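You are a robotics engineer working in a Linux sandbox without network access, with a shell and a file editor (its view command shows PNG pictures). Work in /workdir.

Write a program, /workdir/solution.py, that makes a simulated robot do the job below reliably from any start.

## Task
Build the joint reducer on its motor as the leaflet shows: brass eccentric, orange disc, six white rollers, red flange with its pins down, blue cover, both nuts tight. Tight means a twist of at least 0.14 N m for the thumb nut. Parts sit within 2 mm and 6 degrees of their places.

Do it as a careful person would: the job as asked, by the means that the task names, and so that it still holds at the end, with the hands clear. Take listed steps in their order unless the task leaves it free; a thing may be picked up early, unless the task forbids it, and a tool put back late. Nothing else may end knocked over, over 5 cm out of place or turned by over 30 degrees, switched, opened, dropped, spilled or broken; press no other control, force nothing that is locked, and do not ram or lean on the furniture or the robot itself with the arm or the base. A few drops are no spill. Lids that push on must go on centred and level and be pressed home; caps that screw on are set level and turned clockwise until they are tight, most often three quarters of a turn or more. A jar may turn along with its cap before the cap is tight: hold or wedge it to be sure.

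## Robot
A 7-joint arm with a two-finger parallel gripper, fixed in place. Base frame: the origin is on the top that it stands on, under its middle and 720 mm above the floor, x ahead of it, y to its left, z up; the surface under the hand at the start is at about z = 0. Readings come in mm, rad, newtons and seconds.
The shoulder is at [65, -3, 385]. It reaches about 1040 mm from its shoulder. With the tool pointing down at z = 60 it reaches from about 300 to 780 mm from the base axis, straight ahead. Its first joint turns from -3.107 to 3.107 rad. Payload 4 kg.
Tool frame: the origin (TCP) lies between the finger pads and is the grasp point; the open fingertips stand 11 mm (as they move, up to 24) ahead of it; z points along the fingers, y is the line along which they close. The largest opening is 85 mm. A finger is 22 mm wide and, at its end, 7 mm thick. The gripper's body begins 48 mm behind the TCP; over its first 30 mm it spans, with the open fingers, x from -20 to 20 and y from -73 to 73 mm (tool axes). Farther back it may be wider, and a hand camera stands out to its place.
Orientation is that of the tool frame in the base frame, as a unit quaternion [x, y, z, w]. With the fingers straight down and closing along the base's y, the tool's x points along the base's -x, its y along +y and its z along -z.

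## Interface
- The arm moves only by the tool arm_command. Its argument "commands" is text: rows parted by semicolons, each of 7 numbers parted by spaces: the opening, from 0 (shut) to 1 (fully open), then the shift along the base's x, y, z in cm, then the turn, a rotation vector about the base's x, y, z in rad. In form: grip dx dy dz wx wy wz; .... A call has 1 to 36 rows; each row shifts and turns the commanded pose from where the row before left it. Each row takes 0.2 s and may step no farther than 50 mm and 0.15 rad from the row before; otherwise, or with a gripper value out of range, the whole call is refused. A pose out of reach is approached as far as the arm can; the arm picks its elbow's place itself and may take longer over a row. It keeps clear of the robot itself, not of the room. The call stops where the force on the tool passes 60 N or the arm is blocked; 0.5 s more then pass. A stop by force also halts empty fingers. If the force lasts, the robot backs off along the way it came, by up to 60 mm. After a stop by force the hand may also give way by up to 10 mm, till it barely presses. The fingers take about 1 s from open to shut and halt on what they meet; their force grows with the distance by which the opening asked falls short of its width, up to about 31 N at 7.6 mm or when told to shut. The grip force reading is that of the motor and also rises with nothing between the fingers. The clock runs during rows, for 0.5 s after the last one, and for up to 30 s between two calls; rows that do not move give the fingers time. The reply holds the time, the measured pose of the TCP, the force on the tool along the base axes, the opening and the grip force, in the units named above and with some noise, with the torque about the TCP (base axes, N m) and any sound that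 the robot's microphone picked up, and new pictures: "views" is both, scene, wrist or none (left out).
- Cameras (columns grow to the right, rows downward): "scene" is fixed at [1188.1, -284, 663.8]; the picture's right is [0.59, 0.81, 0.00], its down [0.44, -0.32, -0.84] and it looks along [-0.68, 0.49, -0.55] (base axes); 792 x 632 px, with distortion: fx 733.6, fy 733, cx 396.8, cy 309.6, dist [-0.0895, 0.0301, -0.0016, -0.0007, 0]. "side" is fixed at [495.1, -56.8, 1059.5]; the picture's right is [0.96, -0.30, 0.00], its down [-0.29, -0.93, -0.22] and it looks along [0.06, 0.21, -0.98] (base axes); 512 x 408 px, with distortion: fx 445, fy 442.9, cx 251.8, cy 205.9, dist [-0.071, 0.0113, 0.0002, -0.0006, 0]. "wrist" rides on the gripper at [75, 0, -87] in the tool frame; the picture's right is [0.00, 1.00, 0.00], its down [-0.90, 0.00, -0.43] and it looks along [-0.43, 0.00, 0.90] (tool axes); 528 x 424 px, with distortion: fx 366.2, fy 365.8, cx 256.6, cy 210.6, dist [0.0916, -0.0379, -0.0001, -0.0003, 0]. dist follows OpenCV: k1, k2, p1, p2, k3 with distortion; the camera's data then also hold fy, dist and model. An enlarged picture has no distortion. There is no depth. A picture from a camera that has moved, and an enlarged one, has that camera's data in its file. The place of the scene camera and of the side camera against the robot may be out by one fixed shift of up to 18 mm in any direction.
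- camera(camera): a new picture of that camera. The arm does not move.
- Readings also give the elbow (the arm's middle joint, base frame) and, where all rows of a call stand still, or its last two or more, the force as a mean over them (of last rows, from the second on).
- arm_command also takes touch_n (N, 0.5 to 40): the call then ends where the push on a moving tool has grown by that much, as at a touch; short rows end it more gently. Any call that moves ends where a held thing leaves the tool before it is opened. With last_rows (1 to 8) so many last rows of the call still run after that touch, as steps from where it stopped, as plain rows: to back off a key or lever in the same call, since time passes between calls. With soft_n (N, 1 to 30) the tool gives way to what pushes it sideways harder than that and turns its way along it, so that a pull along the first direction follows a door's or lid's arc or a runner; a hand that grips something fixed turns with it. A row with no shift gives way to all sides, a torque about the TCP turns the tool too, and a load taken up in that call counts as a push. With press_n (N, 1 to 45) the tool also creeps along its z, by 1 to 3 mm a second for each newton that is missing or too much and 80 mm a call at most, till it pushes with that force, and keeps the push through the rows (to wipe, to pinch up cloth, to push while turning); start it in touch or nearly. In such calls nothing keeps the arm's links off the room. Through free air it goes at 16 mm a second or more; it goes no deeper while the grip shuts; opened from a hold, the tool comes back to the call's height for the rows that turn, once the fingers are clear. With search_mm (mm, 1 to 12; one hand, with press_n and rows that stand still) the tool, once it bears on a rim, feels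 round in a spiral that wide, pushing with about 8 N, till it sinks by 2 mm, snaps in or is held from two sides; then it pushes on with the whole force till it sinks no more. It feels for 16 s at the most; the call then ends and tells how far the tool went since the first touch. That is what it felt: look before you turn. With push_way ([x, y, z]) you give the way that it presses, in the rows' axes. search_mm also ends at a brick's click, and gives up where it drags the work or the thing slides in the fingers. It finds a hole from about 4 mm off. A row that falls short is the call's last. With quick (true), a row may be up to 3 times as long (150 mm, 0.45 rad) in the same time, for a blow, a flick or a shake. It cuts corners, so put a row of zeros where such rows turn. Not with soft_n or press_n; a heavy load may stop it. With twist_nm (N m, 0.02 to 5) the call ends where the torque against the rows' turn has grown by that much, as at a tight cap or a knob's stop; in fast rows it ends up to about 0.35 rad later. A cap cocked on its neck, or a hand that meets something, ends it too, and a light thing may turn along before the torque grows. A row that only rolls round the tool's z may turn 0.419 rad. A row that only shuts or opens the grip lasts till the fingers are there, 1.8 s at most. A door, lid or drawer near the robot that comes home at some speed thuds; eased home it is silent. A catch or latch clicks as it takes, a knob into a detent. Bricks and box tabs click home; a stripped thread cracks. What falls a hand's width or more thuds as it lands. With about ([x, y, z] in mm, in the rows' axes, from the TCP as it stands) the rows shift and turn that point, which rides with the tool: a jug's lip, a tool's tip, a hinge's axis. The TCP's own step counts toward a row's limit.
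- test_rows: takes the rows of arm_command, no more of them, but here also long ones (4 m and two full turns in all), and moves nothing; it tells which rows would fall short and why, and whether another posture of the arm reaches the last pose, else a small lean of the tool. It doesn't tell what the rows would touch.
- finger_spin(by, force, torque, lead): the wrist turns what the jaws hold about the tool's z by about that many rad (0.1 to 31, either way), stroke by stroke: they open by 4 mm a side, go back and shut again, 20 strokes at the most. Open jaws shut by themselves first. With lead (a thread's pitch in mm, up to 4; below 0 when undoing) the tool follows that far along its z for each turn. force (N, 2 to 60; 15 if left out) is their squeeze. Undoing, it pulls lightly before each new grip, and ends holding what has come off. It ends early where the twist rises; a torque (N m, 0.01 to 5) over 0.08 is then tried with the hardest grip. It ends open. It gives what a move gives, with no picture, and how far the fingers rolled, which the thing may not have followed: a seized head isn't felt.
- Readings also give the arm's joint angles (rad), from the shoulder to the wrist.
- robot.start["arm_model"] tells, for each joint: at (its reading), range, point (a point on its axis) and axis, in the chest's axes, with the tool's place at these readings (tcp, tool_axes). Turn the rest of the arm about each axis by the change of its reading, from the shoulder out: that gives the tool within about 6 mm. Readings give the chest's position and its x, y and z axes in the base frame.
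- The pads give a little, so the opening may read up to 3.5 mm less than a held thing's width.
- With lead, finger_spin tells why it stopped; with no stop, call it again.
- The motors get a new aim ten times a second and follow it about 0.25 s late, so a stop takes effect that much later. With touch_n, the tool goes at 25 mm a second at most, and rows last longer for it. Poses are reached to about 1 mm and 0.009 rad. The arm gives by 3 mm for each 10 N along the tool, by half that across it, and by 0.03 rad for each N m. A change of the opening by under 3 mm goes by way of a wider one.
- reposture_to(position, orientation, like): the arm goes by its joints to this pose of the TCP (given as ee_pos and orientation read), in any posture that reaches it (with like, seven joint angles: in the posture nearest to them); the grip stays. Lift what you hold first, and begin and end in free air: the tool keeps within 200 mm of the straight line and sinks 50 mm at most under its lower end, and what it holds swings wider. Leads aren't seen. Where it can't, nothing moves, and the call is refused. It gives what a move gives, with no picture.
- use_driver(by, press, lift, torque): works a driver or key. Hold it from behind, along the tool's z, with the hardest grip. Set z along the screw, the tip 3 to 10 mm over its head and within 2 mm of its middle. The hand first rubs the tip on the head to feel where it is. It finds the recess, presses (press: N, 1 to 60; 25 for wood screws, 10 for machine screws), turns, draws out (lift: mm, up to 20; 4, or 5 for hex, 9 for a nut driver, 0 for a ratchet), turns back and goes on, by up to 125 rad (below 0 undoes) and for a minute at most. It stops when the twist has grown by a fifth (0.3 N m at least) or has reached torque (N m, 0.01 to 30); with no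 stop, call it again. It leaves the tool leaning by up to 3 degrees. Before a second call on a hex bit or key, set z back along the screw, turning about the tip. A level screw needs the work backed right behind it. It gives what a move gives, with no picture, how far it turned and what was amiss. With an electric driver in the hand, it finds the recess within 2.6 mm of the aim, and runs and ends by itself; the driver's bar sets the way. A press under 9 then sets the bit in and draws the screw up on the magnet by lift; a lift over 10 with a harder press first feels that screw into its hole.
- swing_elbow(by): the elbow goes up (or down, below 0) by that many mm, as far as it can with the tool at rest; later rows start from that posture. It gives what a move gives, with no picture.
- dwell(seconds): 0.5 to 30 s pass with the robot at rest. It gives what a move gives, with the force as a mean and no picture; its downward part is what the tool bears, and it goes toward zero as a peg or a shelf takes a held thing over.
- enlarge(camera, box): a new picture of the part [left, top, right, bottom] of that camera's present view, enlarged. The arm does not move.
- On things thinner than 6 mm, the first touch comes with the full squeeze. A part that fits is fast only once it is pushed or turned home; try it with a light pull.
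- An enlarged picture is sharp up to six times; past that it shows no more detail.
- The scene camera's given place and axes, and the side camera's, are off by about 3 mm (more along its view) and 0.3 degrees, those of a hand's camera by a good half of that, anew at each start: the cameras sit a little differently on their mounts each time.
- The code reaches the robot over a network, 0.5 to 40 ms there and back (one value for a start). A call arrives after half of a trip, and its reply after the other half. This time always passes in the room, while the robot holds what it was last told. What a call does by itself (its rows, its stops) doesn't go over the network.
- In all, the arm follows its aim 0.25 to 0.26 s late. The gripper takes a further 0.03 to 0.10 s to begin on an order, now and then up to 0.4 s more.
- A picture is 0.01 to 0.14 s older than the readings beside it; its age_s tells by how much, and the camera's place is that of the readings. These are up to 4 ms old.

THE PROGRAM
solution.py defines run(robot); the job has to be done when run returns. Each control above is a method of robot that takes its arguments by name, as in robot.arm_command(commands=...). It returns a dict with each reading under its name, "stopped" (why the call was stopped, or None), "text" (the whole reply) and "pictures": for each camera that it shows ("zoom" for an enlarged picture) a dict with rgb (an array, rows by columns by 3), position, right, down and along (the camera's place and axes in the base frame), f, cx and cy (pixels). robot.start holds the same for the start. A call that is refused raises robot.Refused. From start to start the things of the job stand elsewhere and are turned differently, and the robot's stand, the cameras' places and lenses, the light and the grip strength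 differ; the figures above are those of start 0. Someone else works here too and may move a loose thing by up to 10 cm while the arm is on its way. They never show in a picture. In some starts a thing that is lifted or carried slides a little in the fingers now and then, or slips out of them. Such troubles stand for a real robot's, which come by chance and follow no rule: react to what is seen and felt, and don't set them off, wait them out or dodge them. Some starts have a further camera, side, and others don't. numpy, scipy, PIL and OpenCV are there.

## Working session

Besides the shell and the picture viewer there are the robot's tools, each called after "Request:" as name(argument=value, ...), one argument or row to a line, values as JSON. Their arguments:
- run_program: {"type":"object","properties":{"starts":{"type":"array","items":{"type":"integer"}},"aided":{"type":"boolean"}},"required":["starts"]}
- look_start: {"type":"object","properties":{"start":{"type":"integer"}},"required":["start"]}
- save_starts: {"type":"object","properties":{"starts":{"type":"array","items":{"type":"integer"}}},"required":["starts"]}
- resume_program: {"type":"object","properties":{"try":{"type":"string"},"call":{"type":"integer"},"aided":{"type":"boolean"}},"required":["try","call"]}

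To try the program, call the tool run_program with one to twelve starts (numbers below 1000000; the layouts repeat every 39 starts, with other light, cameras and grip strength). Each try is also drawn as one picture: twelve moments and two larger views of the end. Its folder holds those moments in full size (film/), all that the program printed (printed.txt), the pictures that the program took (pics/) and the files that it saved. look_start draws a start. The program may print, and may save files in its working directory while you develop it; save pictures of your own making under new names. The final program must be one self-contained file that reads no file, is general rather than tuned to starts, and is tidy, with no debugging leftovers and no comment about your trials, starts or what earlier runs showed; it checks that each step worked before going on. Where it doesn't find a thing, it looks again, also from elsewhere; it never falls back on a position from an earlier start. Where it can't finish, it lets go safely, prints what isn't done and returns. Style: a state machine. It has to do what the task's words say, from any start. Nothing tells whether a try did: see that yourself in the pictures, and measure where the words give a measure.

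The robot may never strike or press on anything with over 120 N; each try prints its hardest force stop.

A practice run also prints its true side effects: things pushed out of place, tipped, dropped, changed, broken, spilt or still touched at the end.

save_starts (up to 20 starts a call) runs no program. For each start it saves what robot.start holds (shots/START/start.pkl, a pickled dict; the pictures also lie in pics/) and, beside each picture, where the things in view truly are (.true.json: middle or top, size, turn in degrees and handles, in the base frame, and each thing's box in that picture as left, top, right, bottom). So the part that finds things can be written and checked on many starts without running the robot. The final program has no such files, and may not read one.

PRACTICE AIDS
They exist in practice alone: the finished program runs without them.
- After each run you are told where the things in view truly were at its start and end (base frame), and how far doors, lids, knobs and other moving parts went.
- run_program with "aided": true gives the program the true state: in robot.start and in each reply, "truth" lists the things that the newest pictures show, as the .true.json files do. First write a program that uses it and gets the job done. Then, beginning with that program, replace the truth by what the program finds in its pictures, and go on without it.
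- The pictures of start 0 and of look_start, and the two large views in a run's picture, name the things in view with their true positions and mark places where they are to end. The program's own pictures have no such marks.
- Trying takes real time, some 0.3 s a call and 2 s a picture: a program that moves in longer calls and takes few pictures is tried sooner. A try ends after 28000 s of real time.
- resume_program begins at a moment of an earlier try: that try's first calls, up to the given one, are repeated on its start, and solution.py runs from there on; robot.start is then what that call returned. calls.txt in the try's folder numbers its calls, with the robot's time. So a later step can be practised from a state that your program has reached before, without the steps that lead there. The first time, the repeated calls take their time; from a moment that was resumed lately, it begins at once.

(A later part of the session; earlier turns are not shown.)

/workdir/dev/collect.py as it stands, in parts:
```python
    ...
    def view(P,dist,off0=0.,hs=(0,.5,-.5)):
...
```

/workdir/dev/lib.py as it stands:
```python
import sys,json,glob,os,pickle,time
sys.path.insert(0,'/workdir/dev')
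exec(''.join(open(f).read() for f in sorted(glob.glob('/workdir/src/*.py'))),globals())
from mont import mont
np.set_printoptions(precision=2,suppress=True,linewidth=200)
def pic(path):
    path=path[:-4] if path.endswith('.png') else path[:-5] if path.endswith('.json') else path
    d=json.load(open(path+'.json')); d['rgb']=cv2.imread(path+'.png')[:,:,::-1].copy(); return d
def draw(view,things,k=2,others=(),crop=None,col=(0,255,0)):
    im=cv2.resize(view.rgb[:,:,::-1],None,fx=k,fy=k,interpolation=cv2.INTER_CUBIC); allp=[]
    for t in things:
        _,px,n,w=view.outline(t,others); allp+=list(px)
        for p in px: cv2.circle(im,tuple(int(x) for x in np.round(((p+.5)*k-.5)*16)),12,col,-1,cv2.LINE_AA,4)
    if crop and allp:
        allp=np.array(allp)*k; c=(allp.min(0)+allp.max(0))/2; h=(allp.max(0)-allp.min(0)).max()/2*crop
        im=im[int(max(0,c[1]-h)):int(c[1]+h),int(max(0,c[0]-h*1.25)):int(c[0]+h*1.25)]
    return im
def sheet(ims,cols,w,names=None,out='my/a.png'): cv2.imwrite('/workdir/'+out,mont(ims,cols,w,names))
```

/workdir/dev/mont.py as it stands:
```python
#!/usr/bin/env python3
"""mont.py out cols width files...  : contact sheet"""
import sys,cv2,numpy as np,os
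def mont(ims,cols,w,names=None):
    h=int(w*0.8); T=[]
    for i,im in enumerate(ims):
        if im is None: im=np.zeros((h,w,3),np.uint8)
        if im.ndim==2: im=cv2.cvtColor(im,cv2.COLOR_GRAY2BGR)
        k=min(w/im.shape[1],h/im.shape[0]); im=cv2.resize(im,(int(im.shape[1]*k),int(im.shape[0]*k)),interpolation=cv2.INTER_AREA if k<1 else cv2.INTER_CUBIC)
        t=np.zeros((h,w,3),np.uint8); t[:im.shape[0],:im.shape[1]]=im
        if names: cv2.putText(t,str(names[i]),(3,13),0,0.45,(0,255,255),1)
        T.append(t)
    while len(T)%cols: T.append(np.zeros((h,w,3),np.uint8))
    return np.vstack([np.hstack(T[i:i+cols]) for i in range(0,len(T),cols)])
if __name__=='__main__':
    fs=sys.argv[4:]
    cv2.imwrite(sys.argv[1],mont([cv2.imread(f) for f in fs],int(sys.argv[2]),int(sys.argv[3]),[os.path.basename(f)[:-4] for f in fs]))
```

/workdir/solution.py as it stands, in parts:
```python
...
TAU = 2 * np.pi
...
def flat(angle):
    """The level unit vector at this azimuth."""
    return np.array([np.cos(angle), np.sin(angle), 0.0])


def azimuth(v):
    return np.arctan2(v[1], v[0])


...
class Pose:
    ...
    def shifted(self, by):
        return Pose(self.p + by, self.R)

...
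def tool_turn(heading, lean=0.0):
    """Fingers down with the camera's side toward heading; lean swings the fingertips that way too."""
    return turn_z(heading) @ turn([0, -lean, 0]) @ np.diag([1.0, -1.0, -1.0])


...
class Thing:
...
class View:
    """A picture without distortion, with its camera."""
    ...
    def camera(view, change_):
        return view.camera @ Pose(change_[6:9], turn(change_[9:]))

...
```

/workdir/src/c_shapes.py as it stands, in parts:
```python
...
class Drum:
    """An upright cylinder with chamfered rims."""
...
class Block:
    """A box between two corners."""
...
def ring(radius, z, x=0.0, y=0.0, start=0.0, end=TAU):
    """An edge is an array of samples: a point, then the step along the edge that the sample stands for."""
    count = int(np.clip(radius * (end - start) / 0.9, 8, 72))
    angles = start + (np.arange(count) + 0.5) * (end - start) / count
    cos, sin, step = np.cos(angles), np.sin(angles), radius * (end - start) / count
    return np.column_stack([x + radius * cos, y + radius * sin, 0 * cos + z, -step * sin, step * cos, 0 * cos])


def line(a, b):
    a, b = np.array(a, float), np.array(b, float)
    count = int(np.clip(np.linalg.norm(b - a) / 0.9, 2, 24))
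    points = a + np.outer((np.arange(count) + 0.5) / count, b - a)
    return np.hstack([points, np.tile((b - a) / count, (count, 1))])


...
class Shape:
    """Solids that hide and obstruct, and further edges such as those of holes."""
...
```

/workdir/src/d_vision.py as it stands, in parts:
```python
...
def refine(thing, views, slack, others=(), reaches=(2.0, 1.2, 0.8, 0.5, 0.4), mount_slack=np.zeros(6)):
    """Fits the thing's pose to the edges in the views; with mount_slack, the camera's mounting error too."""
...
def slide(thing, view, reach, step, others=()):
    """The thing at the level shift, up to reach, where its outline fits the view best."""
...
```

```bash
cd /workdir
cat >> src/c_shapes.py <<'EOF'


def circle_of(count, radius):
    return [tuple(radius * flat(k * TAU / count)[:2]) for k in range(count)]


def d_outline(radius, across, z, x=0.0):
    """The edge of a circle with a flat toward +x."""
    angle = np.arccos(across / radius)
    end = radius * np.sin(angle)
    return ring(radius, z, x, 0, angle, TAU - angle), line((x + across, -end, z), (x + across, end, z))


def lobed_outline(z):
    angles = np.linspace(0, TAU, 101)
    radii = 25.4 + 2.54 * np.cos(5 * angles) - 0.16 * np.cos(10 * angles)
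    corners = np.column_stack([radii * np.cos(angles), radii * np.sin(angles), 0 * angles + z])
    return np.hstack([(corners[1:] + corners[:-1]) / 2, np.diff(corners, axis=0)])


# The motor's frame lies on the bench under its shaft, with x along the two studs, toward the shaft's flat.
PLATE_TOP, PIN_CIRCLE, THROW = 71.0, 33.0, 2.5
PIN_HEIGHT, STUD_HEIGHT, SHAFT_HEIGHT = 28.0, 37.5, 18.8
MOTOR = Shape("motor", (
    Drum(41.85, 63.6, PLATE_TOP), Block((-54.1, -49, 0), (54.1, 49, 8.2)),
    *(Drum(2.97, 69, PLATE_TOP + (PIN_HEIGHT if k % 3 else STUD_HEIGHT), 1.35 if k % 3 else 1.0, *at)
      for k, at in enumerate(circle_of(6, PIN_CIRCLE))),
    *(Drum(4.15, 7, 11.6, 0, x, y) for x in (-46, 46) for y in (-41, 41)),
    Drum(3.95, 69, PLATE_TOP + SHAFT_HEIGHT, 1.0), Block((-29, -29, 8), (29, 29, 64))), outlined=12)
SHAFT_END = Shape("shaft", (Drum(2.5, 80, PLATE_TOP + SHAFT_HEIGHT - 0.1),),
                  (*d_outline(2.95, 2.0, PLATE_TOP + SHAFT_HEIGHT), *d_outline(3.95, 3.0, PLATE_TOP + SHAFT_HEIGHT - 1)), 0)

# A part's frame lies at its middle, with z up as it is to be fitted.
ECCENTRIC = Shape("eccentric", (Drum(8.97, -6, 6, 0.7),), (*d_outline(4.95, 3.97, 6, THROW), *d_outline(4.95, 3.97, -6, THROW)))
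DISC = Shape("disc", (Drum(23, -5, 4.4), *(Drum(10, -5, 4.4, 0, *at) for at in circle_of(5, 18))),
             (lobed_outline(4.5), ring(9.58, 5), *(ring(5.8, 5, *at) for at in circle_of(5, 18))), 0)
ROLLER = Shape("roller", (Drum(6.97, -10, 10, 0.6),), (ring(3.7, 10), ring(3.7, -10)))
FLANGE = Shape("flange", (Drum(22.45, -10.6, -4.6), Drum(10, -6, 19.5, 0.8),
                          *(Drum(2.95, -19.5, -10, 0.8, *at) for at in circle_of(5, 18))))
COVER = Shape("cover", (Drum(40.85, -9, -3.3), Drum(16.3, -3.4, 9)),
              (ring(11.5, 9), *(ring(3.9, -3.3, *at) for at in circle_of(6, 33.2))))
NUT = Shape("nut", (Drum(12.1, 3.1, 13), Drum(6.95, -13, 4, 0.5)), (ring(3.6, -13),))


def fingertip(opening):
    """How far the fingertips stand ahead of the tool's origin."""
    return np.sqrt(57.5 ** 2 - (opening / 2 - 5.7) ** 2) - 33.5


def hand_shape(opening):
    tip, face = fingertip(opening), opening / 2
    finger = [(11, face, face + 7.5, tip - 38, tip), (7, face, face + 13.5, tip - 38, tip - 6.5),
              (14, face + 1, face + 18, tip - 50, tip - 38), (14, face + 1, face + 31, tip - 60, tip - 45),
              (20, 8, min(74, 58 + face), -90, tip - 60)]
    blocks = [Block((-half, min(side * inner, side * outer), back), (half, max(side * inner, side * outer), front))
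              for half, inner, outer, back, front in finger for side in (-1, 1)]
    return Shape("hand", (*blocks, Drum(41, -190, -85), Block((30, -25, -122), (97, 25, -82)), Drum(48, -350, -170),
                          Block((30, -50, -175), (77, 50, -138)), Block((-55, -20, -130), (-30, 20, -85))))
EOF
cat > dev/t_hand.py <<'EOF'
from lib import *
ims=[]
for k in ['g0','g1','g2','g3','g4','g5','gw0','gw14','gw30']:
    p=pic('runs/005_start1/'+k); v=View(p); tool=Pose(np.array(p['p']),np.array(p['R'])); w=p.get('w',p.get('width'))
    print(k,{a:b for a,b in p.items() if a not in('rgb','R','right','down','along','dist')})
EOF
python3 dev/t_hand.py; grep -n "grip\|save\|g{" runs/005_start1/solution.py | tail -12 | cut -c1-220
```

```text
g0 {'position': [1150.9, -411.7, 492.0], 'f': 1397.2, 'cx': 626.1, 'cy': 467.8, 'age_s': 0.018, 'p': [600.0, -49.5, 200.4]}
g1 {'position': [1150.9, -411.7, 492.0], 'f': 1397.2, 'cx': 626.1, 'cy': 467.8, 'age_s': 0.021, 'p': [599.4, -50.4, 200.7]}
g2 {'position': [1150.9, -411.7, 492.0], 'f': 3687.6, 'cx': 965.1, 'cy': 353.6, 'age_s': 0.016, 'p': [599.7, -50.5, 200.6]}
g3 {'position': [1150.9, -411.7, 492.0], 'f': 3687.6, 'cx': 965.1, 'cy': 353.6, 'age_s': 0.016, 'p': [599.8, -50.7, 198.3]}
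g4 {'position': [1150.9, -411.7, 492.0], 'f': 3687.6, 'cx': 965.1, 'cy': 353.6, 'age_s': 0.028, 'p': [599.9, -50.6, 198.2]}
g5 {'position': [1150.9, -411.7, 492.0], 'f': 3687.6, 'cx': 965.1, 'cy': 353.6, 'age_s': 0.03, 'p': [599.9, -50.6, 198.2]}
gw0 {'position': [662.5, -90.4, 285.5], 'f': 366.2, 'cx': 256.6, 'cy': 210.6, 'fy': 365.8, 'model': 'radial', 'age_s': 0.041, 'p': [599.9, -50.6, 198.2]}
gw14 {'position': [640.9, 13.5, 288.0], 'f': 366.2, 'cx': 256.6, 'cy': 210.6, 'fy': 365.8, 'model': 'radial', 'age_s': 0.035, 'p': [599.7, -50.5, 200.6]}
gw30 {'position': [662.5, -90.4, 285.5], 'f': 366.2, 'cx': 256.6, 'cy': 210.6, 'fy': 365.8, 'model': 'radial', 'age_s': 0.019, 'p': [599.9, -50.6, 198.2]}
29:        print('go',np.array(p),'err',s.p-p,np.degrees(Rot.from_matrix(s.R@R.T).as_rotvec()),'t',r['clock'],r['stopped'],'F',r['force'],'w',r['gripper_width'],r['gripper_force'])
31:    def grip(s,g):
32:        s.g=g; r=s.send([[g,0,0,0,0,0,0]]); print('grip',g,r['gripper_width'],r['gripper_force'],r['force'],s.p,r['clock']); return r
39:        s.save(name,r['pictures']['zoom']); return r
40:    def save(s,name,p):
44:        r=s.r.camera(camera=cam); s.save(name,r['pictures'][cam]); return r
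55:        r=robot.enlarge(camera=cam,box=[int(u-h*1.25),int(v-h),int(u+h*1.25),int(v+h)]); a.save(name,r['pictures']['zoom'])
61:    a.grip(14/85); sz('g2',P+[0,0,20],60);a.shot('gw14')
63:    a.grip(0); a.shot('gw0'); sz('g4',P+[0,0,20],60)
64:    a.grip(30/85); a.shot('gw30'); sz('g5',P+[0,0,20],60)
```

```bash
cd /workdir && sed -n 50,66p runs/005_start1/solution.py | cut -c1-200; cat > dev/t_hand.py <<'EOF'
from lib import *
ims=[]
e=pickle.load(open('my/cal.pkl','rb'))['004_start1']
def heading(k): 
    p=pic('runs/005_start1/'+k); return azimuth(np.array(p['position'])-p['p'])
h1,h2=heading('gw14'),heading('gw0')
for k,w,h in [('g0',85,h2),('g1',85,h1),('g2',14,h1),('g5',30,h2),('gw14',14,h1),('gw30',30,h2)]:
    p=pic('runs/005_start1/'+k); v=View(p); tool=Pose(np.array(p['p']),tool_turn(h)); t=Thing(hand_shape(w),tool)
    if k[1]!='w':
        if k=='g0': v.camera=v.camera
        v.camera=v.camera.shifted(np.array([-22,8,0.])*0+np.array([22.,-8,0])*0+[22,-8,0])
    else: v.camera=v.stated@Pose(e[2],e[3])
    ims.append(draw(v,[t],1))
sheet(ims,3,530)
EOF
python3 dev/t_hand.py
```

```text
    a=A(robot)
    sc=robot.start['pictures']['scene']
    def sz(name,P,half,cam='scene'):
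        c=robot.start['pictures'][cam]
        d=np.array(P)-c['position']; z=d@c['along']; u=c['cx']+c['f']*(d@c['right'])/z; v=c['cy']+c['f']*(d@c['down'])/z; h=half*c['f']/z
        r=robot.enlarge(camera=cam,box=[int(u-h*1.25),int(v-h),int(u+h*1.25),int(v+h)]); a.save(name,r['pictures']['zoom'])
    P=np.array([600,-50,200.])
    d=P-sc['position']; az=np.arctan2(d[1],d[0]); print('az',az)
    r=robot.reposture_to(position=P.tolist(),orientation=Rot.from_matrix(down(az)).as_quat().tolist(),like=[0,0.8,0,1.3,0,1.0,0]); a.upd(r); print(r['text'])
    sz('g0',P+[0,0,90],150)
    a.go(P,down(az+np.pi/2)); sz('g1',P+[0,0,90],150); print(a.last['text'])
    a.grip(14/85); sz('g2',P+[0,0,20],60);a.shot('gw14')
    a.go(P,down(az)); sz('g3',P+[0,0,20],60)
    a.grip(0); a.shot('gw0'); sz('g4',P+[0,0,20],60)
    a.grip(30/85); a.shot('gw30'); sz('g5',P+[0,0,20],60)
    sz('ped',[60,0,80],250)
    sz('ped2',[60,0,80],300,'side')
```

View /workdir/my/a.png

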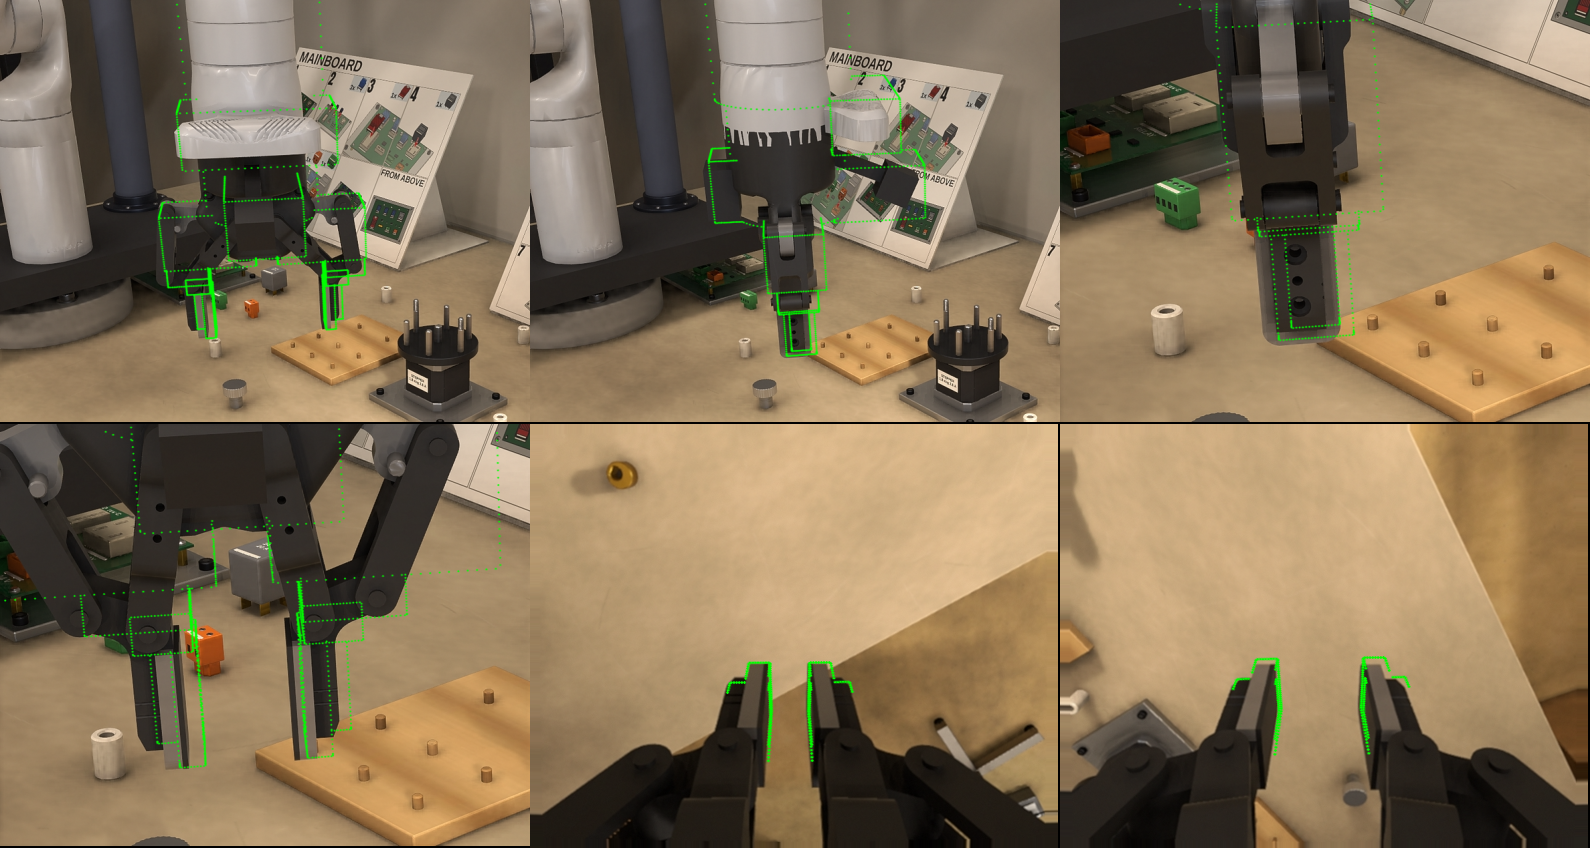

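```bash
cd /workdir && cat > dev/t_ped.py <<'EOF'
from dimfit import *
cal=pickle.load(open('my/cal.pkl','rb'))
def ped(d): return Shape('ped',(Block((d['x0'],-d['y'],d['z0']),(d['x1'],d['y'],d['z1'])),Drum(d['r'],0,d['h'],0,d['cx'])))
d0=dict(x0=-130,x1=130,y=160,z0=60,z1=100,r=95,h=40,cx=0)
V=[]
for r in ['007_start0','008_start27','007_start9','008_start6','008_start30','008_start7']:
    s=int(r.split('start')[1]); v=View(pickle.load(open(f'shots/{s}/start.pkl','rb'))['pictures']['scene']); M=Pose(*cal[r][:2])
    t=refine(slide(Thing(MOTOR,M),v,40,2),[v],[5,5,5,0,0,0],reaches=(4,3,2,1.5)); print(r,t.score,t.pose.p-M.p); v.camera=v.camera.shifted(M.p-t.pose.p); V.append(v)
pickle.dump([v.camera.p for v in V],open('my/scn.pkl','wb'))
sheet([draw(v,[Thing(ped(d0),Pose(np.zeros(3)))],2,crop=1.3) for v in V],3,530)
EOF
python3 dev/t_ped.py
```

```text
007_start0 0.6309358354573955 [10.07  5.39 13.04]
008_start27 0.5883693506400557 [-1.98  4.02  5.02]
007_start9 0.6291852325954488 [ -1.6  -15.77   5.28]
008_start6 0.6171476341442536 [ 7.92 -5.08 11.3 ]
008_start30 0.6210527459044766 [13.29 -2.64  4.03]
008_start7 0.6128318535905595 [-9.12 -2.35  6.92]
```

View /workdir/my/a.png

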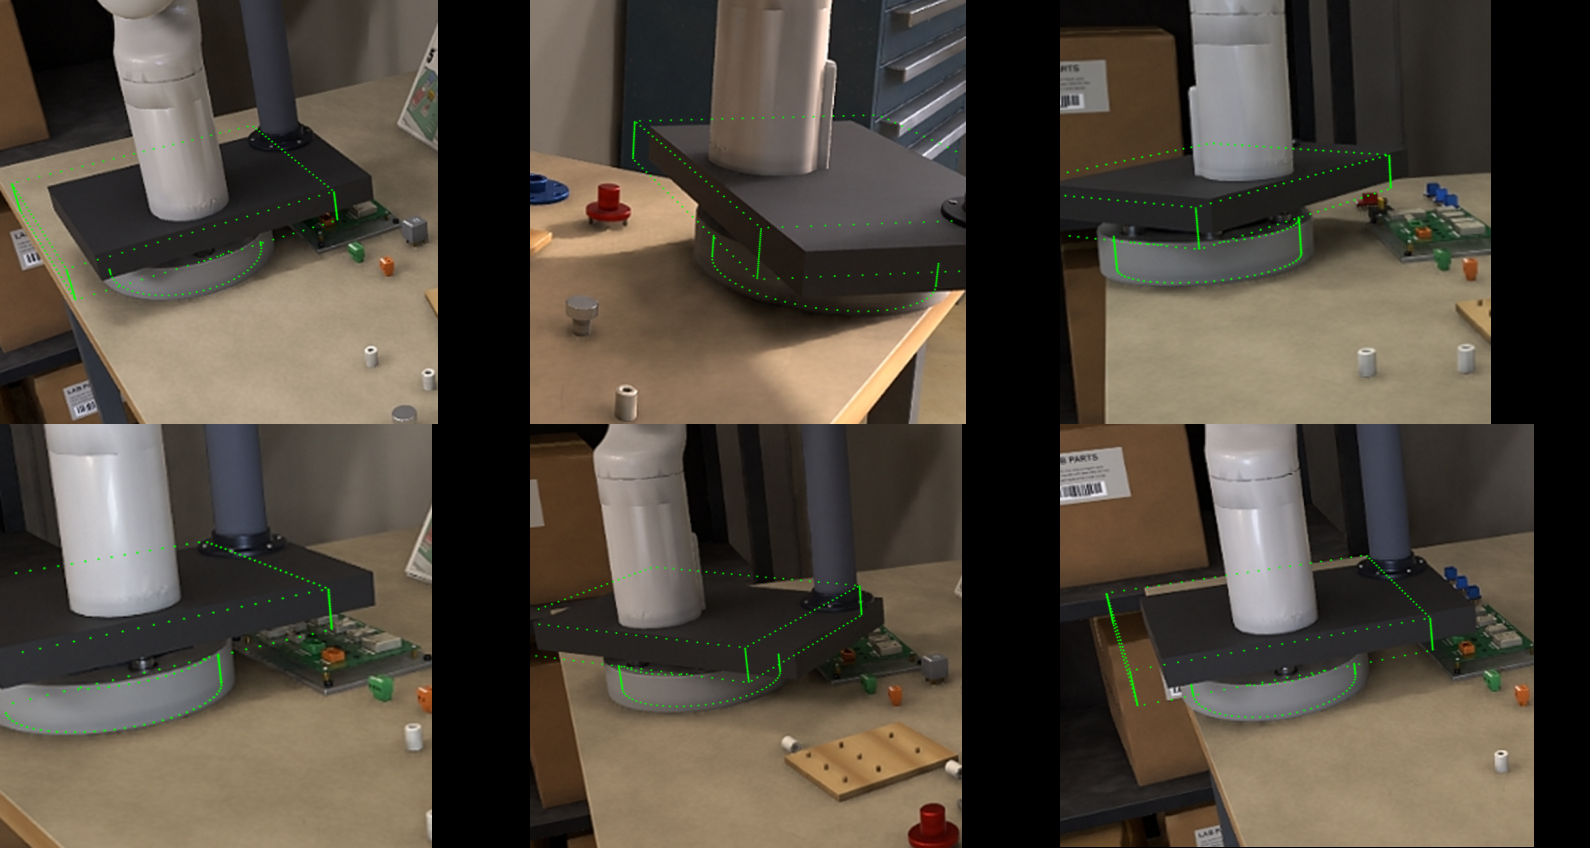

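```bash
cd /workdir && cat > dev/t_ped.py <<'EOF'
from dimfit import *
def ped(d): return Shape('ped',(Block((d['x0'],d['y0'],d['z0']),(d['x1'],d['y1'],d['z1'])),Drum(d['r'],0,d['h'],0,d['cx'])))
d0=dict(x0=-85,x1=130,y0=-110,y1=220,z0=67,z1=100,r=110,h=40,cx=0)
V=[]
for s,p in zip([0,27,9,6,30,7],pickle.load(open('my/scn.pkl','rb'))):
    v=View(pickle.load(open(f'shots/{s}/start.pkl','rb'))['pictures']['scene']); v.camera=Pose(p,v.camera.R); V.append(v)
for s in (20,24,16): V.append(View(pickle.load(open(f'shots/{s}/start.pkl','rb'))['pictures']['scene']))
sheet([draw(v,[Thing(ped(d0),Pose(np.zeros(3)))],2,crop=1.2) for v in V],3,530)
print(pickle.load(open(f'shots/9/start.pkl','rb'))['chest axes'])
EOF
python3 dev/t_ped.py
```

```text
[[1.0, -0.0002, 0.0], [0.0002, 1.0, 0.0], [0.0, 0.0, 1.0]]
```

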